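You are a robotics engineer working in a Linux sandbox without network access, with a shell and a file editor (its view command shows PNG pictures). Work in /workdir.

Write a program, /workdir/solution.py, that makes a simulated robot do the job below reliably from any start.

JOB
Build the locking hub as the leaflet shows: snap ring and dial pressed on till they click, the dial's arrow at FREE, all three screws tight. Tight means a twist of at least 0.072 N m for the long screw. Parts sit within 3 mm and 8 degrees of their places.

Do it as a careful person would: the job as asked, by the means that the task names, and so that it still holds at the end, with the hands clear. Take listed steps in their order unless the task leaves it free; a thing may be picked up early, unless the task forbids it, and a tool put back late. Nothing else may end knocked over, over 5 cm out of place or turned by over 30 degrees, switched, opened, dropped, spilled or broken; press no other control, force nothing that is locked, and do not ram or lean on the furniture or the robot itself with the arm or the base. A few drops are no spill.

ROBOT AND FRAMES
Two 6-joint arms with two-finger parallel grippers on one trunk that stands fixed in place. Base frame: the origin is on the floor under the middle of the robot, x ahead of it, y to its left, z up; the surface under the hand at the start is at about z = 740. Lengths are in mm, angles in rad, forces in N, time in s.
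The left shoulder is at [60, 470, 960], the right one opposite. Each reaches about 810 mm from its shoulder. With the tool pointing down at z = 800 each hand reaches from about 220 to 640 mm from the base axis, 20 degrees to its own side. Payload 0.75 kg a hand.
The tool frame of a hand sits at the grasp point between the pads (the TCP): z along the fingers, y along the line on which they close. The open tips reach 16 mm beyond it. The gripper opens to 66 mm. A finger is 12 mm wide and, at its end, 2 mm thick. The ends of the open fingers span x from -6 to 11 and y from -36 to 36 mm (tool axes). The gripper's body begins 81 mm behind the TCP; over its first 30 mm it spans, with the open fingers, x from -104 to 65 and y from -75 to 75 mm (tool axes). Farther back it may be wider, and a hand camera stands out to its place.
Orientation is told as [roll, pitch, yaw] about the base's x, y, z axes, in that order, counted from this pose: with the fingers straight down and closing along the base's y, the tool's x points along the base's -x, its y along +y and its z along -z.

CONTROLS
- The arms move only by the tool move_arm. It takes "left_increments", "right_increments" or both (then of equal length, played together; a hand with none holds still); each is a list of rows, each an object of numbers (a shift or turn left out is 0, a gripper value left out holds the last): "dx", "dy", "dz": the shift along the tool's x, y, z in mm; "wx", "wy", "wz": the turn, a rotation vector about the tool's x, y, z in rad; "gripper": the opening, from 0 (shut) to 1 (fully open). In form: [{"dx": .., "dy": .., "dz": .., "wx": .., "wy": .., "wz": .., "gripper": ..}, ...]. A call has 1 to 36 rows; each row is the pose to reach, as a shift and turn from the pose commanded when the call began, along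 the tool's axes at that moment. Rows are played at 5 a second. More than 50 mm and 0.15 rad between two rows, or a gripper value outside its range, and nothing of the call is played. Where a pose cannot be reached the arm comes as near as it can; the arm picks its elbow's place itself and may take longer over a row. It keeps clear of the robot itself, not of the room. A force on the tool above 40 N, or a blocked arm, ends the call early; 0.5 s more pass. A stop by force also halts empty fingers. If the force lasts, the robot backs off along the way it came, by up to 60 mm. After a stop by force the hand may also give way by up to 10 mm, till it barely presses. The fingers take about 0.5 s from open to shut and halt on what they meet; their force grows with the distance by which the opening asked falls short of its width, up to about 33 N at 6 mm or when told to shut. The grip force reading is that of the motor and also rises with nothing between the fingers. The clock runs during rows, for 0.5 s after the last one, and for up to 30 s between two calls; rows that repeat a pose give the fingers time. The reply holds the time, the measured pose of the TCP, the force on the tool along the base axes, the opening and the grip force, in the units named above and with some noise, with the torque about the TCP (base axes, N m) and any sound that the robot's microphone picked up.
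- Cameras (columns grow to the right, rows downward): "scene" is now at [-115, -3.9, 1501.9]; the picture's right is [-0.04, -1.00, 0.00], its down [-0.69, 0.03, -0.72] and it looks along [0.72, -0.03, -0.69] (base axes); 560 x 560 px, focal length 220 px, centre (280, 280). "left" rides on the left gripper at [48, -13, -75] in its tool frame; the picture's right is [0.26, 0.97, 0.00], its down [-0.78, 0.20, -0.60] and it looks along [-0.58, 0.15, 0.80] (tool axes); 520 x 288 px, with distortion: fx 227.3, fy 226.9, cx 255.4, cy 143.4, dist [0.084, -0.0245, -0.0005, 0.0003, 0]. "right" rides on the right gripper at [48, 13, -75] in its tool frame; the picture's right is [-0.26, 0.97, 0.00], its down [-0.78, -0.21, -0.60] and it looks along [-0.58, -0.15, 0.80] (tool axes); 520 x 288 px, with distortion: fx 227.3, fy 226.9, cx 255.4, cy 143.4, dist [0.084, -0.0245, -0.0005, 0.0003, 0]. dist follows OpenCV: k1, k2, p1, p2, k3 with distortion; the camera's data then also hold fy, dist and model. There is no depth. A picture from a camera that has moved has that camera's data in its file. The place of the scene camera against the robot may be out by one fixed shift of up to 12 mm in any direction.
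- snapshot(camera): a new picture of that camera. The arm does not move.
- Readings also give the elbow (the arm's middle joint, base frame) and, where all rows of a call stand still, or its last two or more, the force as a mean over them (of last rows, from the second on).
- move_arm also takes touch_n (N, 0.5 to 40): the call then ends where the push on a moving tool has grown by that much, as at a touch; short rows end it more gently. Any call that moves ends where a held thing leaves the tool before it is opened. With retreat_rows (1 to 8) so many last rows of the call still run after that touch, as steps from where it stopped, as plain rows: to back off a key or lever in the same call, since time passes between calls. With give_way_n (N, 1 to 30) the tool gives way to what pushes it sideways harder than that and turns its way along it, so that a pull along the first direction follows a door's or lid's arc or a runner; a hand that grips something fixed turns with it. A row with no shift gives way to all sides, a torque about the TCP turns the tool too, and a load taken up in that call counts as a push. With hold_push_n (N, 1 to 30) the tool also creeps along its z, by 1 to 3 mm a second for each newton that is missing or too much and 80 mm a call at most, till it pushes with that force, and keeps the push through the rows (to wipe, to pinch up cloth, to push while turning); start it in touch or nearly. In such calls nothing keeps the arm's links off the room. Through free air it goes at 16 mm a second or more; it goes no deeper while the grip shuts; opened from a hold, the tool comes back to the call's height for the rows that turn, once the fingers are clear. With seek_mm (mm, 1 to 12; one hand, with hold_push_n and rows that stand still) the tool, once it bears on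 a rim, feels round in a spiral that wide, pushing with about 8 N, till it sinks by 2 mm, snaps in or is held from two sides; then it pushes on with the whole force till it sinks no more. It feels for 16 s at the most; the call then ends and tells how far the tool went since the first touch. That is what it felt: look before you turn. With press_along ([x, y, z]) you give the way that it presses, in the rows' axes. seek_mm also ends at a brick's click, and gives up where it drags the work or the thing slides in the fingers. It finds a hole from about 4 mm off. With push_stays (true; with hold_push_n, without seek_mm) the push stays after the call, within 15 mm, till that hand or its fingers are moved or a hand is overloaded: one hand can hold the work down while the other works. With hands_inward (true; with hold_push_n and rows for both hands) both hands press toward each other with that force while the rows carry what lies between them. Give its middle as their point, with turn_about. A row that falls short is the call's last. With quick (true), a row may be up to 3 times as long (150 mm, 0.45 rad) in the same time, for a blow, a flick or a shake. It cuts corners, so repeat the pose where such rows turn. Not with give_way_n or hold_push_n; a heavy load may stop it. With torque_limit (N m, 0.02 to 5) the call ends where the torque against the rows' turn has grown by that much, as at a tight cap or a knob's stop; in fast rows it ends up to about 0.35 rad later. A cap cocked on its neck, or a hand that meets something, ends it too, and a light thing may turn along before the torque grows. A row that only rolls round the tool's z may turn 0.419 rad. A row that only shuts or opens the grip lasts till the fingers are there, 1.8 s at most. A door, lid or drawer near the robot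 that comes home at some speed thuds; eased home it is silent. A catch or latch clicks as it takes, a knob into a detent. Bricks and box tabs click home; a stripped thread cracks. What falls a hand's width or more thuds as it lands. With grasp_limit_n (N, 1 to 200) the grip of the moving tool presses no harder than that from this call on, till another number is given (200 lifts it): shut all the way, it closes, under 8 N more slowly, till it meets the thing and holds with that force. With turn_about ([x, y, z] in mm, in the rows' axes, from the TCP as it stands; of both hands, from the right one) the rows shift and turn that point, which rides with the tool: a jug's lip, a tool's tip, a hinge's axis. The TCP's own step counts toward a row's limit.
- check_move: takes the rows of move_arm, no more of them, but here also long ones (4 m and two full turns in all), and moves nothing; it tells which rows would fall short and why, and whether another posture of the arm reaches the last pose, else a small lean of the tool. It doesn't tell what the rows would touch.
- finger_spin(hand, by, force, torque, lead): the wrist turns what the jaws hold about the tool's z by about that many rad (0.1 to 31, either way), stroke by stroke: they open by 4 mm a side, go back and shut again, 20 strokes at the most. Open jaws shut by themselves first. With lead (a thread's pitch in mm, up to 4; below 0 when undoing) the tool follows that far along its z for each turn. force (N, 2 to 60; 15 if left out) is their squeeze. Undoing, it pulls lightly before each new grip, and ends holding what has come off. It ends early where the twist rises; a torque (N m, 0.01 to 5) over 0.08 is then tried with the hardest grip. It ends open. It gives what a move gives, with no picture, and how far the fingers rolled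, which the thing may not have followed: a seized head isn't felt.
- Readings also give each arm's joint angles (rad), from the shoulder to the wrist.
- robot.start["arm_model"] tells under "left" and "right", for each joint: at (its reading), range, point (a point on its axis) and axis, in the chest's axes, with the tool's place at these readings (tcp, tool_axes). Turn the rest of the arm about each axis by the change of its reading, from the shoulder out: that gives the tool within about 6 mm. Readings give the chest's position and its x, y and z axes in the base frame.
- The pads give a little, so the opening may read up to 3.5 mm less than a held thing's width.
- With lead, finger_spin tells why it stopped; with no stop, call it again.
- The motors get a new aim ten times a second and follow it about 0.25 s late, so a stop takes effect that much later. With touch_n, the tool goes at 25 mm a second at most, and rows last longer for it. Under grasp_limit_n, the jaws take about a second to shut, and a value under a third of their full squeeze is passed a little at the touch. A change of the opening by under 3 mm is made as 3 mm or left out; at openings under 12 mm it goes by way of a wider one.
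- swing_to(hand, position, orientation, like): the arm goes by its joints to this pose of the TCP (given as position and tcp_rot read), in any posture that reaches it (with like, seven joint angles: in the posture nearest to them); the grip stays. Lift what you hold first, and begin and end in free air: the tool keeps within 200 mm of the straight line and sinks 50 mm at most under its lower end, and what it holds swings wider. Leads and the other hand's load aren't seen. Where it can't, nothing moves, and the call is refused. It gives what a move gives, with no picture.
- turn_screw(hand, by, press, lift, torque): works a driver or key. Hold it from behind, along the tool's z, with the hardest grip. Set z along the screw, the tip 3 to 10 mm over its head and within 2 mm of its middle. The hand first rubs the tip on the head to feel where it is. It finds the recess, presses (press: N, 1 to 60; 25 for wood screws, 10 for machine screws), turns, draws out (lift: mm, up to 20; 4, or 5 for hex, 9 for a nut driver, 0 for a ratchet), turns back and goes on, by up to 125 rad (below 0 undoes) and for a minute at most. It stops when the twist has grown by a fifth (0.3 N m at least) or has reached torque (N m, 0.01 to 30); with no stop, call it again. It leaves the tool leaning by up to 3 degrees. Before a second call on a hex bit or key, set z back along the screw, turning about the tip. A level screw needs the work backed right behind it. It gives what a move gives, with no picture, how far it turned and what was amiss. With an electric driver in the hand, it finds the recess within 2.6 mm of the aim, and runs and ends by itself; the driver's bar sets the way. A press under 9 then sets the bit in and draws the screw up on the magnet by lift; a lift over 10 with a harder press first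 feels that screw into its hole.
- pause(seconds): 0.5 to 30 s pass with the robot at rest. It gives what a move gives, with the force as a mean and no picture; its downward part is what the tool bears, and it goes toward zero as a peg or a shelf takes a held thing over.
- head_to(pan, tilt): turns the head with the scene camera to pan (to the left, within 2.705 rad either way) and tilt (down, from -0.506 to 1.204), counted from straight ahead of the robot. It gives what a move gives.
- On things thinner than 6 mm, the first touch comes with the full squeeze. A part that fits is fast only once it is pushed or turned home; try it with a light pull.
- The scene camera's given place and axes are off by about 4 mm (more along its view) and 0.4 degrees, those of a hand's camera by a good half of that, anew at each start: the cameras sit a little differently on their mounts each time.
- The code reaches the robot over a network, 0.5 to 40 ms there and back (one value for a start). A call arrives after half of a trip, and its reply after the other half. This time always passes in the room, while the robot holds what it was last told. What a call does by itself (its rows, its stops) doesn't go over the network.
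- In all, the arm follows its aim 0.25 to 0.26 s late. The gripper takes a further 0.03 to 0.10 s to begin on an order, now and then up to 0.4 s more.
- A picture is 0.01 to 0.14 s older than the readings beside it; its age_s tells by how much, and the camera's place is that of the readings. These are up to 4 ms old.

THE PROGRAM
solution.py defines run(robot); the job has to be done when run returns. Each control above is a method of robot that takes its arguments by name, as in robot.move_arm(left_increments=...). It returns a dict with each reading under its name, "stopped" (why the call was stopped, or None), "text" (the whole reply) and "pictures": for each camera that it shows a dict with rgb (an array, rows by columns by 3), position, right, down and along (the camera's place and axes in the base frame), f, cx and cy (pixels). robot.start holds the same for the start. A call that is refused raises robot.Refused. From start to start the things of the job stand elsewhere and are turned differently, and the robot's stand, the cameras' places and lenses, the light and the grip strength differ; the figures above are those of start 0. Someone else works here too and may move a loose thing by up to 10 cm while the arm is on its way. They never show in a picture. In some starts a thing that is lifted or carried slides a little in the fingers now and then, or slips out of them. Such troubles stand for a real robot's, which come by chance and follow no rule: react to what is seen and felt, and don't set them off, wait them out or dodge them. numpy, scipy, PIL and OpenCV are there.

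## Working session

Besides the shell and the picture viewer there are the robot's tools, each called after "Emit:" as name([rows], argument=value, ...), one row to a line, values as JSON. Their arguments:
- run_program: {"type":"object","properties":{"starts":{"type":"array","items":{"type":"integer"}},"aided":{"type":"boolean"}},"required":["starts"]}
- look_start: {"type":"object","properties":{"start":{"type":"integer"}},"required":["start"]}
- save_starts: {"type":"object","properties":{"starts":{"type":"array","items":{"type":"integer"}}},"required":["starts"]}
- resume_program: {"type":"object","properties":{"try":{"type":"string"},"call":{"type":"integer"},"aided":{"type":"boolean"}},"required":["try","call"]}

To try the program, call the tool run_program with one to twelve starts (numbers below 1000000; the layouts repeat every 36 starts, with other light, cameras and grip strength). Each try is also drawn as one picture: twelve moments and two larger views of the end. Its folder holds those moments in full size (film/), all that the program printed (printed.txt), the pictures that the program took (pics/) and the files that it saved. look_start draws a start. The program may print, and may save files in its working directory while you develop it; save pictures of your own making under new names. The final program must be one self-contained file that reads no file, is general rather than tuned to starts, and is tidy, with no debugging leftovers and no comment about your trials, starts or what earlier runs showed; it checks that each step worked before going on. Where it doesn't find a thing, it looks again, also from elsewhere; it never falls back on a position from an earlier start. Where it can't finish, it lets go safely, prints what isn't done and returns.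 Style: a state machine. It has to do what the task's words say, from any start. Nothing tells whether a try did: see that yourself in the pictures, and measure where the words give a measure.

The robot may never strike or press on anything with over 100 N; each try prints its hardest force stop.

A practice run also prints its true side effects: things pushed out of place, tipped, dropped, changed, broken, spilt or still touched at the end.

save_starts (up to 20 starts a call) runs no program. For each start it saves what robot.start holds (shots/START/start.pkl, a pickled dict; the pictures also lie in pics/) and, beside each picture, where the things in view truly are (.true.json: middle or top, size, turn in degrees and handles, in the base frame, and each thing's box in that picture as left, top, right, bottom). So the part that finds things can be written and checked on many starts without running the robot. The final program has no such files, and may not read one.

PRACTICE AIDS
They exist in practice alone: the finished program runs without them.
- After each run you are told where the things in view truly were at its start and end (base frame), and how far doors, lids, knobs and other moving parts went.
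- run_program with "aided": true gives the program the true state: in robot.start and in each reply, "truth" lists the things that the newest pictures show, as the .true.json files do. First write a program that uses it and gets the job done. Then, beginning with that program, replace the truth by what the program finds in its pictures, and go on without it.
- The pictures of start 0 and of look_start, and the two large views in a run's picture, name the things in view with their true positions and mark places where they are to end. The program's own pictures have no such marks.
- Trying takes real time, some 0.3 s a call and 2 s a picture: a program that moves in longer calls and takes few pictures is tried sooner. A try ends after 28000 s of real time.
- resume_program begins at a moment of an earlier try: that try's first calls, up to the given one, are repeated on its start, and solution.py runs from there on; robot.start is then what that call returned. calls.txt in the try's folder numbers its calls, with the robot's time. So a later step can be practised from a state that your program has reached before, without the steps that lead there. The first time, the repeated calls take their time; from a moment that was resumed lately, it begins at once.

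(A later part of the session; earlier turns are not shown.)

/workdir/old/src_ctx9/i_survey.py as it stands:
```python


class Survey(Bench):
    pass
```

```bash
cd /workdir && cat src/h_work.py
```

```text
# ---------------------------------------------------------------- the bench

OFFSET_DOUBT = np.array([0.03, 0.015, 0.02, 0.035, 0.04, 0.035, 8.0, 8.0, 5.0])
SIGHTING_DOUBT = [0.25, 0.25, 0.3, 0.003, 0.003, 0.002]
SEEN, FAINT, UNSEEN = 0.55, 0.44, 0.33
ROOM = 22.0
TRUNK = block(np.eye(4), 915.0, half=(135, 200))
TABLE_TOP = block(pose([500, 0, 0]), TABLE, half=(900, 900))
HEAD_ROOM = block(pose([500, 0, 0]), 840.0, half=(900, 900))
FINGER_GAP = 17.0
OVER_COVER = 56.4


def keep_turn(part, T, like):
    """Of the poses in which a part looks just as at T, the one that is turned most like another."""
    turn = yaw_of(inv(T) @ like)
    return T @ pose(R=rot_z(turn - wrap(turn, part.period) if part.period else turn))


class Hold:
    """A part in a hand, with its pose in the tool's frame."""

    def __init__(self, part, pose, width):
        self.part, self.pose, self.width = part, pose, width


class Move:
    """How a part is taken next, and where to: to a place on the table, or, with none, to the hub at some turn."""

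    def __init__(self, worth, arm, grip, turn=0.0, place=None, dragged=False):
        self.worth, self.arm, self.grip, self.turn, self.place, self.dragged = worth, arm, grip, turn, place, dragged


NO_MOVE = Move(-9.0, None, None)


def best_move(moves):
    return max(moves, key=lambda move: move.worth, default=NO_MOVE)


class Bench:
    """What is known of the bench and of the arms' errors, and the ways that the hands can take over it."""

    def __init__(self, robot):
        left, right = self.arms = [Arm(robot, "left"), Arm(robot, "right")]
        left.partner, right.partner = right, left
        self.parts, self.driver, self.fitted = list_parts(), make_driver(), []
        self.base, self.sightings = Thing(BASE, None), []
        self.floors, self.holders, self.tall = [], {}, [HEAD_ROOM]
        self.tabletop, self.margin = None, None
        self.setbacks, self.chance = 0, np.random.default_rng(0)

    def loose(self):
        return [part for part in (*self.parts, self.driver) if part not in self.fitted]

    def whim(self, shape=()):
        """Something to add to the worth of choices, so that after a setback another one gets its turn."""
        return self.chance.normal(0, min(0.06 * self.setbacks, 0.25), shape)

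    # -- room

    def outline(self, part, shrink=0.0):
        hull = part.hull(part.pose)
        middle = hull.mean(0)
        if lying(part.pose):
            along = rot_z(np.arctan2(part.pose[1, 2], part.pose[0, 2]))
            return block(pose(middle, along), hull[:, 2].max(), half=(part.height / 2, part.radius))
        return block(pose(middle), hull[:, 2].max() - shrink, np.hypot(*(hull - middle)[:, :2].T).max() - shrink)

    def surroundings(self, without=None):
        """All that the hands have to keep clear of, but for the hub."""
        loose = [part for part in self.loose() if part is not without and part.pose is not None]
        return [TABLE_TOP, TRUNK, *self.floors, *self.holders.values(), *self.tall, *map(self.outline, loose)]

    def hub(self, shrink=0.0):
        """The hub as far as it is built."""
        if self.base.pose is None:
            return []
        T = self.base.pose
        return [block(T, FLANGE - 18, half=(59, 71)), block(T, FLANGE - shrink, 48), block(T, FLANGE + 33 - shrink, 9),
                *[self.outline(part, shrink) for part in self.fitted]]

    def blocks(self, without=None):
        return self.surroundings(without) + self.hub()

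    def grounds(self):
        """What a part could rest on."""
        plate = block(self.base.pose, FLANGE - 22, half=(59, 71))
        return np.array([TABLE_TOP, *self.floors, plate, block(self.base.pose, FLANGE, 48)])

    def grounded(self, part):
        """A part's pose, moved onto what it rests on if it was measured a little over or under that."""
        hull, grounds = part.hull(part.pose), self.grounds()
        lowest = hull[hull[:, 2].argmin()]
        place = lowest if part.leans(part.pose) else hull.mean(0)
        rises = grounds[gaps(np.r_[place[:2], TABLE - 1], grounds) < 0, 6] - lowest[2]
        rise = rises[abs(rises).argmin()]
        return shifted(part.pose, UP * rise) if abs(rise) < 7 and part is not self.driver else part.pose

    def routes(self, arm, T, opening):
        """Paths to a pose: those with room enough, from the lowest on, and at last the roomiest."""
        points, blocks = bulk(arm, opening or 0.0), self.blocks(arm.held and arm.held.part)

        def room(poses):
            return np.minimum(clearance(poses, points, blocks), apart(poses, points, arm.partner) - 10.0).min()

        tight, routes = min(ROOM, room(np.array([arm.tool, T])) + 5.0), []
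        for detour, levels in (([], (0, *range(810, 1021, 30))), ([arm.rest], (0, 900, 990))):
            for level in levels:
                stops = [arm.raised(arm.tool, level), *detour, arm.raised(T, level)]
                across = [q for a, b in zip(stops, stops[1:]) for q in arm.joint_path(arm.joints(a), arm.joints(b))]
                path = arm.line_path(arm.tool, stops[0], 25.0) + across + arm.line_path(stops[-1], T, 20.0)
                routes.append((min(room(np.array([arm.true_pose(q) for q in across])), ROOM if level or detour else tight), path))
                if routes[-1][0] >= ROOM:
                    yield path
                    if level > 880:
                        break
        yield max(routes, key=lambda route: route[0])[1]

    def travel(self, arm, goals, opening=None):
        """Takes a hand, over everything on the way, to a pose or to the first of some poses that it can get to."""
        blocks, first = self.blocks(arm.held and arm.held.part), None
        if not len(goals):
            raise Trouble("there is no room for the hand")
        for T in np.reshape(goals, (-1, 4, 4))[:10]:
            narrow = arm.held or clearance(T, bulk(arm, opening or 0.0), blocks) < ROOM - 5.0
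            near = arm.raised(T, T[2, 3] + 20.0) if narrow else T
            paths = self.routes(arm, near, opening)
            first = first or (T, narrow, next(self.routes(arm, near, opening)))
            path = next(filter(arm.can_follow, paths), None)
            if path:
                break
        else:
            T, narrow, path = first
            say('  NO CHECKED WAY')
        stopped = arm.follow(path, opening)
        if stopped == OUT_OF_REACH or narrow and not stopped:
            stopped = norm(arm.miss(T, PINCH)) > 60.0 or arm.line(T, 8.0)
        if stopped and (stopped != OUT_OF_REACH or norm(arm.miss(T, PINCH)) > 12.0):
            raise Trouble("the hand was stopped on its way")
        return T

    def park(self, arm):
        self.travel(arm, arm.rest)

    def use(self, arm):
        """Clears the other hand out of this one's way."""
        other = arm.partner
        if other.tool[1, 3] * -other.sign < 370 or other.tool[2, 3] < 940:
            self.park(other)

    # -- the hub, and the arms' errors

    def landmarks(self):
        """What the hub is known by in a picture, and the rest of it."""
        marks = [part for part in self.fitted if part.shape in (BODY, CLUTCH, CAM, COVER)]
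        return [self.base, *marks], [part for part in self.fitted if part not in marks]

    def locate(self, arm, picture, q, span, sigmas, hiding=()):
        """Finds the hub in a picture taken with joints q, and takes that into the estimate of the arms' errors."""
        marks, rest = self.landmarks()
        doubts = {picture: doubt(sigmas, picture, self.base.pose)}
        found = peaks(BASE, picture, [self.base.pose], span, 4, self.fitted)
        starts = [self.base.pose @ inv(T) @ picture.pose for T in found]
        fit = max((Fit(marks, [picture], doubts, (8, 5, 3, 2), {picture: start}, hiding=[*rest, *hiding])
                   for start in starts), key=Fit.score)
        say('  hub', arm.side, 'pic', picture.index, 'score %.2f' % fit.score(), untwist(inv(self.base.pose) @ picture.pose @ inv(fit.poses[picture]) @ self.base.pose) * DEG)
        note(fit)
        if fit.score() < SEEN:
            return None
        picture.pose = fit.poses[picture]
        covariance = 0.3 * fit.covariance(picture) + doubt(SIGHTING_DOUBT, picture, self.base.pose)
        self.sightings.append((arm, q, inv(picture.pose) @ self.base.pose, np.linalg.inv(np.linalg.cholesky(covariance))))
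        return picture.pose

    def calibrate(self, base_doubt=1e-3):
        """Finds the arms' errors, and the base's place if that is in doubt, from all sightings of the hub."""
        base = np.r_[self.base.pose[:2, 3], yaw_of(self.base.pose)]
        scale, believed = np.r_[OFFSET_DOUBT, OFFSET_DOUBT, base_doubt * np.array([1, 1, 0.01])], np.r_[np.zeros(18), base]

        def misses(x):
            self.base.pose = pose([x[18], x[19], FLANGE], rot_z(x[20]))
            for arm, offsets in zip(self.arms, (x[:9], x[9:18])):
                arm.offsets, arm.trim = offsets, np.eye(4)
            world = inv(self.base.pose)
            return np.concatenate([(x - believed) / scale] + [weight @ untwist(seen @ world @ arm.true_pose(q) @ arm.mount)
                                                              for arm, q, seen, weight in self.sightings])

        start = np.r_[self.arms[0].offsets, self.arms[1].offsets, base]
        left = misses(least_squares(misses, start, x_scale=scale, loss="soft_l1", f_scale=2.0, max_nfev=12).x)
        say('  calibrated', len(self.sightings), 'rms %.2f' % np.sqrt((left[21:] ** 2).mean()), *[arm.offsets * np.r_[[100] * 6, 1, 1, 1] for arm in self.arms], self.base.pose[:2, 3])
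        for arm in self.arms:
            arm.set_trim(np.eye(4))

    # -- plans

    def free_spots(self, part, dragged):
        """Free places on the table that a part can be carried or dragged to: the roomiest near a few handy points."""
        grid, blocks = self.tabletop, self.blocks(part)[1:]
        room = np.minimum(gaps(grid, blocks).min(1), self.margin - 25.0) - part.radius
        wishes = self.base.pose[:3, 3] * [1, 0, 1] + [[-150, y, 0] for y in (0, 90, -90, 220, -220, 380, -380)]
        if dragged:
            way = part.pose[:3, 3] + np.linspace(0, 1, 16)[:, None, None] * (grid - part.pose[:3, 3])
            rooms = gaps(way, blocks).min(2) - part.radius
            room = np.where(rooms.min(0) > np.minimum(rooms[0] - 1.0, 8.0), room, 0.0)
            wishes = [part.pose[:3, 3] + polar(r, a) for r in (80, 160) for a in np.radians([95, 135, 180, 225, 265])]
        merits = [np.minimum(room, 45) - 0.3 * np.linalg.norm(grid - wish, axis=1) - 1e6 * (room < 14) for wish in wishes]
        return [pose(grid[k]) for k in sorted({int(merit.argmax()) for merit in merits}) if room[k] >= 14]

    def comfort(self, part, poses, lift, opening):
        """For each arm, how comfortable these poses are for the hand that takes a part."""
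        outside, hub = self.surroundings(part), self.hub(1.5)
        return np.array([ease(arm, poses, lift, hand_points(opening), outside, hub) for arm in self.arms])

    def route(self, part):
        """The first move of the best way to bring a part home: at once, or set down once or twice on the way."""
        grips, worth, lifts = all_grips(part)

        def turned(E):
            return np.array([np.roll(E, -k, 1) for k in range(len(HEADINGS))])

        def both(A, B, allowed=lifts):
            return np.where((np.minimum(A, B) >= 0) & allowed, np.minimum(A, B) + 0.15 * np.maximum(A, B) + worth, -9)

        def best(value, step=1, spot=None, dragged=False):
            value = value + self.whim(value.shape) / 2 + self.whim((2, 1, 1))
            k, side, heading, j = np.unravel_index(value.argmax(), value.shape)
            place = None if spot is None else spot @ TURNS[k]
            return Move(value.max(), self.arms[side], grips[heading, j], HEADINGS[k * step], place, dragged)

        here = self.comfort(part, part.pose @ grips, self.lift(part) + 5, part.opening)
        here = np.minimum(here, np.maximum(here - 1.2 * abs((part.pose @ grips)[..., 2, 1]), 0))
        step = max(1, round(part.period / HEADINGS[1]))
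        homes = turned(self.comfort(part, self.goal(part, part.free) @ grips, part.entry - part.free + 25, part.span + 4))[::step]
        moves = [best(both(here, homes), step)]
        if moves[0].worth < 1.5 and part.shape is not SCREW:
            slides = not lifts.all() and part.pose[2, 3] < TABLE + 4
            spots = [(spot, dragged) for dragged in (False, True)[:1 + slides] for spot in self.free_spots(part, dragged)]
            tables = [turned(self.comfort(part, spot @ grips, 30, part.opening)) for spot, _ in spots]
            last = [both(E, homes.max(0)).max((1, 2, 3)) for E in tables]
            slight = (abs(wrap(HEADINGS - yaw_of(part.pose))) < 0.6)[:, None, None, None]
            for (spot, dragged), E, end in zip(spots, tables, last):
                first = both(here, E, slight if dragged else lifts)
                further = [(E, end), max(zip(tables, last), key=lambda pair: pair[1].max())]
                later = np.array([max(np.minimum(both(A, B).max((1, 2, 3)), e).max() for B, e in further) for A in E])
                for cost, onward in ((0.35, end[:, None, None, None]), (0.7, later[:, None, None, None])):
                    moves.append(best(np.minimum(first, onward) + 0.1 * (first + onward - 4) - cost, 1, spot, dragged))
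        return best_move(moves)

    def raising(self, part, T):
        """The first move for a rod that lies at T: slantwise to the hub or to stand on the table, or else to lie handier."""
        grips, moves = lying_grips(part, T), []
        slantwise = grips[:, 2, 2] < -0.48

        def comfort(places, lift=30.0):
            return self.comfort(part, places[:, None] @ grips, lift, part.opening)

        def low(places):
            E = comfort(places)
            return E + 0.7 * (E >= 0)

        release = part.free + max(part.low - min(map(tips_height, grips[slantwise])), 0)
        homes = np.where(slantwise, comfort(self.goal(part, release) @ TURNS, part.entry - release + 25), -1)
        here, options = low(T[None]), [(0.0, [None] * len(TURNS), homes)]
        for spot in self.free_spots(part, False):
            places = np.array([part.laid(turn[:3, :3] @ T[:3, :3], spot[:3, 3]) for turn in TURNS])
            onward = np.minimum(low(places), homes.max(1, keepdims=True)).max((0, 2))
            options.append((0.7, places, np.minimum(low(places), onward[:, None])))
            if part.shape is PIN:
                options.append((0.4, spot @ TURNS, np.where(slantwise, comfort(spot @ TURNS), -1)))
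        for cost, places, E in options:
            value = np.where(np.minimum(here, E) >= 0, np.minimum(here, E) + 0.15 * (here + E - 4), -9) - cost
            value += 0.6 * -grips[:, 2, 2] * slantwise + self.whim(value.shape) / 2
            side, k, j = np.unravel_index(value.argmax(), value.shape)
            moves.append(Move(value.max(), self.arms[side], grips[j], HEADINGS[k], places[k]))
        return best_move(moves)

    def way_down(self, arm):
        """The handiest place at which the held part can be stood on the table."""
        part, grip, moves = arm.held.part, inv(arm.held.pose), []
        for spot in self.free_spots(part, False):
            comfort = ease(arm, spot @ TURNS @ grip, 30, hand_points(part.opening), self.surroundings(), self.hub())
            moves.append(Move(comfort.max() + self.whim(), arm, grip, 0.0, spot @ TURNS[comfort.argmax()]))
        return best_move(moves)

    def finger_stroke(self, screw):
        """The hand and the poses with which the fingers turn a screw farthest in one stroke."""
        T = self.goal(screw, OVER_COVER - screw.low)
        points, blocks = hand_points(FINGER_GAP), self.surroundings()
        strokes = [(arm, lean, longest_arc(arm, swing(arm, T, grip_pose(screw, 0, lean)), points, blocks))
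                   for arm in self.arms for lean in LEANS[2:]]
        arm, _, poses = max(strokes, key=lambda stroke: min(SWING_STEP * len(stroke[2]), 2.0) - stroke[1] + self.whim())
        say('  stroke', arm.side, 'lean', _, 'span', round(np.degrees(SWING_STEP * len(poses))))
        return arm, poses[max(len(poses) // 2 - 18, 0):][:36]

    def driver_grip(self, screws):
        """The grip on the driver with which it can try these screws at most turns of their recesses."""
        driver, blocks, moves = self.driver, self.surroundings(self.driver), []
        for arm in self.arms:
            for lean in np.arange(0.3, 1.21, 0.1):
                grips = np.array([grip_pose(driver, heading, lean) for heading in HEADINGS])
                comfort = ease(arm, driver.pose @ grips, 50, hand_points(driver.opening), blocks, self.hub())
                arcs = [longest_arc(arm, swing(arm, self.goal(screw, driver.entry + 3), grips[0]),
                                    hand_points(driver.span), blocks) for screw in screws]
                for grip, value in zip(grips[comfort > 0], comfort[comfort > 0]):
                    share = sum(screw.tried_by(yaw_of(arc[0] @ inv(grip)), SWING_STEP * len(arc))[screw.untried].mean()
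                                for screw, arc in zip(screws, arcs) if len(arc))
                    spare = sum(min(SWING_STEP * len(arc), 2.1) for arc in arcs) / len(arcs)
                    moves.append(Move(share + 0.3 * spare + 0.3 * value - 0.5 * lean + self.whim(), arm, grip))
        return best_move(moves)

    def lift(self, part):
        """How far a part must rise to be clear of what it stands in or on."""
        blocks = np.array(self.blocks(part))
        under = gaps(np.r_[part.pose[:2, 3], TABLE - 1], blocks) < 0
        return max(20.0, blocks[under, 6].max() + 8.0 - part.pose[2, 3])

    def goal(self, part, height, turn=0.0):
        """The pose of a part that is lined up with its mate, at a height over the flange."""
        mate = next((other for other in self.fitted if other.shape is part.mate), self.base)
        frame = self.base.pose if mate is self.base else mate.pose @ inv(mate.home)
        place = apply(frame, [*part.home[:2, 3], part.entry])
        return pose([place[0], place[1], FLANGE + height], rot_z(yaw_of(self.base.pose) + turn))

    def vantage(self, arm, part, R):
        """Poses with about these axes from which the hand's camera sees a part a little from the side, the best first."""
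        blocks, clutter, hull = self.blocks(), Clutter(self.blocks(part)), part.hull(part.pose)
        P = np.vstack([hull[1::2], 0.3 * hull[::2] + 0.7 * hull[1::2], 0.7 * hull[::2] + 0.3 * hull[1::2]])
        top, views = apply(part.pose, [0, 0, (0.5 if lying(part.pose) else 0.8) * part.height]), []
        for turn, nod, side, ahead in product((0, 0.5, -0.5), (0, 0.3, 0.55), (45, -45), (0, 14)):
            axes = rot_z(turn) @ R @ rot_y(nod)
            T = watch_pose(arm, axes, top + axes @ [-ahead, side, 0], 135 + part.radius, blocks)
            seen = np.mean([arm.sees(T, P + shift) for shift in 5 * np.vstack([np.eye(3), -np.eye(3)])], 0)
            seen = (seen * ~clutter.hides(P, apply(T, arm.mount[:3, 3]))).mean()
            views.append((abs(turn) + 0.8 * nod + T[2, 3] / 100 - 4 * seen - 0.1 * min(arm.slack(T), 0) + 3 * self.whim(), T))
        return ranked(views)

    def posts(self, arm, target, unlike=None):
        """Where the other hand can watch this one at work on a point, the best first; maybe unlike a camera's place."""
        eye, points, blocks = arm.partner, hand_points(OPENING)[::2, :3], self.blocks(arm.held and arm.held.part)
        hand = apply(arm.tool, points)
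        hand, spindle, posts = np.vstack([hand, hand + UP * 50, hand - UP * 25]), [self.hub()[2]], []
        off_centre = norm((target - self.base.pose[:3, 3])[:2]) > 8
        for distance in (200, 225, 250, 300):
            for turn, lean, T in viewpoints(eye, (target + self.base.pose[:3, 3]) / 2, distance, blocks):
                room, ray = cdist(apply(T, points), hand).min(), unit(apply(T, eye.mount[:3, 3]) - target)
                crosswise = abs(unit(ray[:2]) @ arm.tool[:2, 1])
                hidden = off_centre and gaps(target + ray * np.arange(15, 60, 5)[:, None], spindle).min() < 8
                worth = min(room, 62) / 10 + 2 * crosswise - 2 * hidden - 2 * abs(lean - 0.45) - 0.4 * abs(turn) - distance / 80
                if unlike is not None:
                    worth += 8 * min(norm(ray - unit(unlike - target)), 0.7)
                posts.append((3 * self.whim() - worth, T))
        return ranked(posts)
```

```bash
cd /workdir && cat src/i_survey.py
```

```text
# ---------------------------------------------------------------- finding things

FAR_VIEWS = [(0.0, 0.0, 210), (-0.8, 0.3, 210), (0.8, 0.3, 210), (0.0, 0.45, 300)]
NEAR_VIEWS = [(0.0, 0.6, 150), (-0.8, 0.3, 150), (0.8, 0.3, 150)]
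OVERLOOKS = [(200, 530), (200, 400), (200, 270), (200, 160), (200, 70), (330, 70), (330, 230), (330, 390), (330, 530),
             (470, 520), (470, 320), (470, 120)]
CELL = 3.0
TILE = 20
GRID = np.stack(np.meshgrid(np.arange(170, 900, CELL), np.arange(-760, 760, CELL), TABLE, indexing="ij"), -1)[:, :, 0]
FAR_OFF = np.array([1.5, 1.5, 1.5, 0.006, 0.006, 0.006])
RESTING = np.array([6.0, 6.0, 3.0, 0.012, 0.012, 0.15])
LEANING = np.array([6.0, 6.0, 4.0, 0.1, 0.1, 0.15])
TILTS = [rot_exp(polar(tilt, a)) for tilt in (0.22, 0.48) for a in np.arange(8) * np.pi / 4]


def view_worth(picture, P):
    """How well a picture shows these points: best from near and from above, and not at all if they are hidden."""
    ray = picture.pose[:3, 3] - P
    distance = np.linalg.norm(ray, axis=-1)
    return picture.clear(picture.project(P)) * (ray[..., 2] / distance) * np.minimum(300.0 / distance, 1.3) ** 2


def best_views(pictures, P):
    """The three pictures that show some points best."""
    worth = [view_worth(picture, P) for picture in pictures]
    return ranked((-value.mean() * (value > 0).mean() ** 2, picture) for value, picture in zip(worth, pictures))[:3]


def table_maps(pictures, middle):
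    """Tells for the grid where it has the colour of the table round a point, where that of wood, and where edges show."""
    round_about = GRID[abs(np.linalg.norm(GRID - middle, axis=-1) - 190) < 90][None, ::7]
    usual = {side: np.median(np.vstack([sample(picture.tones, picture.project(round_about))[view_worth(picture, round_about) > 0.2]
                                        for picture in pictures if picture.side == side]), 0) for side in ("left", "right")}
    worth = np.array([view_worth(picture, GRID) for picture in pictures])
    good, votes = worth > np.maximum(0.5 * worth.max(0), 0.08), 0.0
    for picture, counts in zip(pictures, good):
        change = ndimage.gaussian_filter(picture.tones, (0.8, 0.8, 0)) - usual[picture.side]
        light = change @ LIGHT
        alike = np.linalg.norm(change - light[..., None], axis=-1) < 5.5
        alike &= abs(light - np.median(np.append(light[alike], 0))) < 30.0
        edgy = np.hypot(*picture.slopes).max(-1) * (picture.blocked == 0) > 3.0
        marks = np.float32(np.dstack([alike, change @ BLUE < -28.0, ndimage.maximum_filter(edgy, 9)]))
        votes = votes + counts * np.moveaxis(sample(marks, picture.project(GRID)), -1, 0)
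    return votes > np.array([0.6, 0.6, 0.45])[:, None, None] * good.sum(0)


def table_margin(bare):
    """How far the grid's points lie inside the table's edge."""
    patches, _ = ndimage.label(ndimage.binary_opening(bare, iterations=4))
    largest = patches == np.bincount(patches[patches > 0]).argmax()
    inside = cv2.fillConvexPoly(np.zeros(bare.shape, np.uint8), cv2.convexHull(cv2.findNonZero(np.uint8(largest))), 1)
    return CELL * ndimage.distance_transform_edt(np.pad(inside, 1))[1:-1, 1:-1]


def footprint(mask, half, turns, allowed):
    """The pose of the rectangle on the table that a mask over the grid fills best, with none of it round about."""
    ticks = np.arange(-int(norm(half) / CELL) - 5, int(norm(half) / CELL) + 6) * CELL
    P, found = np.stack(np.meshgrid(ticks, ticks, -1e3, indexing="ij"), -1)[:, :, 0], []
    for turn in turns:
        depth = gaps(P, [block(pose(R=rot_z(turn)), 0.0, half=half)])[..., 0]
        inside, outside = (depth > -25) & (depth < -2), (depth > 2) & (depth < 12)
        value = allowed * cv2.filter2D(mask.astype(np.float32), -1, inside / inside.sum() - outside / outside.sum())
        found.append((-value.max(), pose(GRID.reshape(-1, 3)[value.argmax()], rot_z(turn))))
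    return ranked(found)[0]


def likely_places(shape, attitudes, pictures, floor, wanted, count):
    """The poses over the wanted points of the grid at which a shape's outline lies best on the pictures' edges."""
    value = np.zeros((len(attitudes), 3, *wanted.shape))
    for row, column in product(range(0, wanted.shape[0], TILE), range(0, wanted.shape[1], TILE)):
        tile = np.s_[row:row + TILE, column:column + TILE]
        P = floor[tile][wanted[tile]]
        for (j, picture), (k, A) in product(enumerate(best_views(pictures, P) if len(P) else []), enumerate(attitudes)):
            value[k, j][tile][wanted[tile]] = agreement(shape, picture, shifted(A, P.mean(0)), P - P.mean(0))
    value = np.sort(ndimage.maximum_filter(value, (1, 1, 3, 3)) + 0.1 * value, 1)
    value = 0.65 * value[:, 2] + 0.35 * value[:, 1]
    best = value.max(0) * wanted
    tops = np.argwhere((best == ndimage.maximum_filter(best, 9)) & (best > 0.15))
    return ranked((-best[i, j], shifted(attitudes[value[:, i, j].argmax()], floor[i, j])) for i, j in tops)[:count]


def confirm(shape, pictures, guesses, span, sigmas, period=0.0, hiding=()):
    """The score and the pose of a shape near some guesses, by the pictures that show that place best."""
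    outline = shape.outline(1e3 * UP + 300.0)
    views, found = best_views(pictures, apply(guesses[0], outline[::3, :3])), []
    for start in spots(shape, views[:1], guesses, span, sigmas, period, 3 + len(guesses) // 4, hiding)[:4] + guesses[:1]:
        thing = Thing(shape, start)
        doubts = {thing: doubt(sigmas, thing, pose(start[:3, 3])), **{view: doubt(FAR_OFF, view, start) for view in views}}
        fit = Fit([thing], views, doubts, (4, 2), hiding=hiding)
        found.append((fit.score(least=len(outline)), fit.poses[thing]))
    return best_of(found)


def wooden(pictures, P):
    """Whether some points have the colour of wood."""
    view = best_views(pictures, P)[0]
    return np.median(sample(view.tones, view.project(P[None])) @ BLUE) < -14.0


class Survey(Bench):
    """Finds the base, the parts and what they stand on, in pictures from the hands' cameras."""

    def __init__(self, robot):
        super().__init__(robot)
        self.area, self.stores = None, {}

    def overlook(self, arm, x, y):
        """A picture from high over a place on the arm's side of the table; after a setback, from a little elsewhere."""
        T = pose([x + abs(120 * self.whim()), -arm.sign * (y + abs(200 * self.whim())), 965], tool_axes(0.25 * arm.sign, 0))
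        self.use(arm)
        self.travel(arm, arm.leant(T, arm.mount[:3, 3]), OPENING)
        return arm.look(arm.partner)

    def find_base(self):
        """Looks for the base from over the table, from one place after another; tells which arm saw it."""
        for (x, y), arm in product(((220, 130), (360, 130), (300, 320)), self.arms):
            picture = self.overlook(arm, x, y)
            guesses = [pose([x + 210, -arm.sign * (y - 110), FLANGE], rot_z(turn)) for turn in (0, 0.09, -0.09)]
            score, found = spot(BASE, [picture], guesses, 160, [15, 15, 15, 0.07, 0.07, 0.1], tries=10)
            say('base pic', picture.index, 'score %.2f' % score, untwist(found) * DEG)
            if score > SEEN:
                self.base.pose, self.sightings = pose([*found[:2, 3], FLANGE], rot_z(yaw_of(found))), []
                return arm
        raise Trouble("the base is not found")

    def gauge(self, arm, wishes, base_doubt=1e-3):
        """Measures an arm's errors by looking at the base from several sides."""
        self.use(arm)
        for wish in wishes:
            known = any(hand is arm for hand, *_ in self.sightings)
            views = [(abs(np.array([turn, lean, distance]) - wish) @ [1, 2, 0.012] + self.whim(), T)
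                     for distance in range(150, 331, 30)
                     for turn, lean, T in viewpoints(arm, self.base.pose[:3, 3], distance, self.blocks())]
            self.travel(arm, ranked(views), OPENING)
            span, sigmas = (16, [6, 6, 6, 0.04, 0.04, 0.04]) if known else (60, [20, 20, 15, 0.08, 0.08, 0.1])
            self.locate(arm, arm.look(), arm.q, span, sigmas)
            self.calibrate(base_doubt)
        if sum(hand is arm for hand, *_ in self.sightings) < 3:
            raise Trouble("the base is not seen well")

    def survey(self):
        """Looks over the whole table, and finds what stands on it."""
        for arm in self.arms:
            arm.set_trim(np.eye(4))
        pictures = [self.overlook(arm, *place) for arm in self.arms for place in OVERLOOKS]
        bare, wood, edgy = table_maps(pictures, self.base.pose[:3, 3])
        if not self.find_fixtures(pictures, bare, wood) and not self.floors:
            raise Trouble("the board and the screws' holder are not found")
        self.find_parts(pictures, edgy)
        if self.driver.pose is not None:
            self.holders[DRIVER] = block(self.driver.pose, TABLE + 40, 36)

    def find_fixtures(self, pictures, bare, wood):
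        """Finds the table's edge, the board, the screws' holder and the leaflet; tells whether it did."""
        margin, turns, sigmas = table_margin(bare), np.arange(-1.55, 1.6, 0.05), [10, 10, 2, 0.005, 0.005, 0.05]
        guess = footprint(wood & (margin > 0), (75, 100), turns, margin > 50)
        first, board = best_of(confirm(BOARD, pictures, [guess @ pose(R=rot_z(turn))], 16, sigmas) for turn in (0, np.pi))
        beside = gaps(GRID, [block(board, FLANGE, half=(75, 100))])[..., 0] > 10
        guess = footprint(wood & beside & (margin > 0), (30, 70), turns, margin > 50)
        second, holder = confirm(HOLDER, pictures, [guess @ pose(R=rot_z(turn)) for turn in (0, 0.08, -0.08)], 25, sigmas)
        behind = (margin > 0) & (GRID[..., 0] > self.base.pose[0, 3] + 150)
        leaflet = footprint(~bare, (96, 210), np.arange(-0.5, 0.51, 0.04), behind)
        say('fixtures %.2f %.2f' % (first, second), *[np.r_[T[:3, 3], np.degrees(yaw_of(T))] for T in (board, holder, leaflet)])
        self.found = board, holder, leaflet
        if min(first, second) < SEEN:
            return False
        board, holder = (pose([*T[:2, 3], TABLE], rot_z(yaw_of(T))) for T in (board, holder))
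        self.stores = {WASHER: [board @ pose([-35, 10, 24])], SNAP_RING: [board @ pose([-40, -60, 24])],
                       SCREW: [holder @ pose([0, y, 12]) for y in (-40, 0, 40)]}
        self.floors = [block(board, TABLE + 12, half=(75, 100)), block(board @ pose([0, 70, 0]), TABLE + 18, half=(50, 14)),
                       block(self.stores[WASHER][0], TABLE + 24, 11), block(self.stores[SNAP_RING][0], TABLE + 24, 8),
                       block(holder, TABLE + 12, half=(30, 70))]
        self.holders[SCREW] = block(holder, TABLE + 52, half=(15, 60))
        self.tall = [block(leaflet, TABLE + 53 * (k + 1), half=(105 - 17 * k, 230)) for k in range(5)]
        self.area, sparse = (margin > 10) & (GRID[..., 0] < 780), np.s_[::5, ::5]
        self.tabletop, self.margin = GRID[sparse][self.area[sparse]], margin[sparse][self.area[sparse]]
        return True

    def others(self, part):
        """What a part cannot stand in the midst of."""
        known = [other for other in (*self.parts, self.driver) if other.pose is not None and other is not part]
        return [*self.tall, *(b for shape, b in self.holders.items() if shape is not part.shape), *map(self.outline, known)]

    def possible(self, part, T, pictures):
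        """Whether a part can have this pose: not inside something else, and no edge of wood that looks like a rod."""
        inside = gaps(np.r_[part.hull(T).mean(0)[:2], TABLE], self.others(part)).min() < 0.4 * part.radius
        return not (inside or lying(T) and wooden(pictures, part.axis(T)))

    def weigh_up(self, part, pictures, guesses, floor):
        """The score and the pose of a part near the best of some guesses. Beside a step, it may lean on that."""
        hiding = [Clutter(self.blocks(part))]
        found = [confirm(part.shape, pictures, [T], 9, LEANING if part.leans(T) else RESTING, part.period, hiding) for T in guesses]
        found = [(score, T) for score, T in found if self.possible(part, T, pictures)]
        best = best_of(found)
        for k, T in enumerate(ranked((-score, T) for score, T in found if score > 0.3)):
            place = part.hull(T).mean(0)
            heights = floor[np.hypot(*(floor - place)[..., :2].T).T < part.radius + 22][:, 2]
            if np.ptp(heights) > 0 and not part.rod and (k == 0 or best[0] < SEEN):
                guesses = [part.laid(R, [*place[:2], heights.min()]) for R in TILTS]
                score, S = confirm(part.shape, pictures, guesses, 12, LEANING, part.period, hiding)
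                best = best_of([best, (part.leans(S) * self.possible(part, S, pictures) * score - 0.04, S)])
        return best

    def find_parts(self, pictures, edgy):
        """Finds each loose part: where it was, or else, the large ones first, in its store or anywhere on the table."""
        grounds, to_edge = self.grounds(), CELL * ndimage.distance_transform_edt(~edgy)
        floor = GRID + UP * np.where(gaps(GRID - UP, grounds) < 0, grounds[:, 6] - TABLE, 0).max(-1, keepdims=True)
        for part in self.loose():
            score, T = self.weigh_up(part, pictures, [] if part.pose is None else [part.pose], floor)
            if part.pose is not None: say(' expected', part.name, '%.2f' % score); part.score = score
            part.pose = T if score > FAINT else None
        for part in sorted((part for part in self.loose() if part.pose is None), key=lambda part: -part.radius):
            wanted = self.area & (to_edge < part.radius) & (gaps(GRID, self.others(part)).min(-1) > 0.5 * part.radius)
            best = self.weigh_up(part, pictures, self.stores.get(part.shape, []), floor)
            for axes in part.attitudes() if best[0] < FAINT else []:
                if best[0] < 1.3 * SEEN:
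                    attitudes = [part.laid(R, np.zeros(3)) for R in axes]
                    places = likely_places(part.shape, attitudes, pictures, floor, wanted, 6 + len(axes) // 2)
                    best = best_of([best, self.weigh_up(part, pictures, places, floor)])
            say(' sought', part.name, '%.2f' % best[0], None if best[1] is None else (np.round(best[1][:3, 3]), round(np.degrees(tilt_of(best[1])))), '' if best[1] is None else truth_of(self, part, best[1])); part.score = best[0]
            part.pose = best[1] if best[0] > FAINT else None
```

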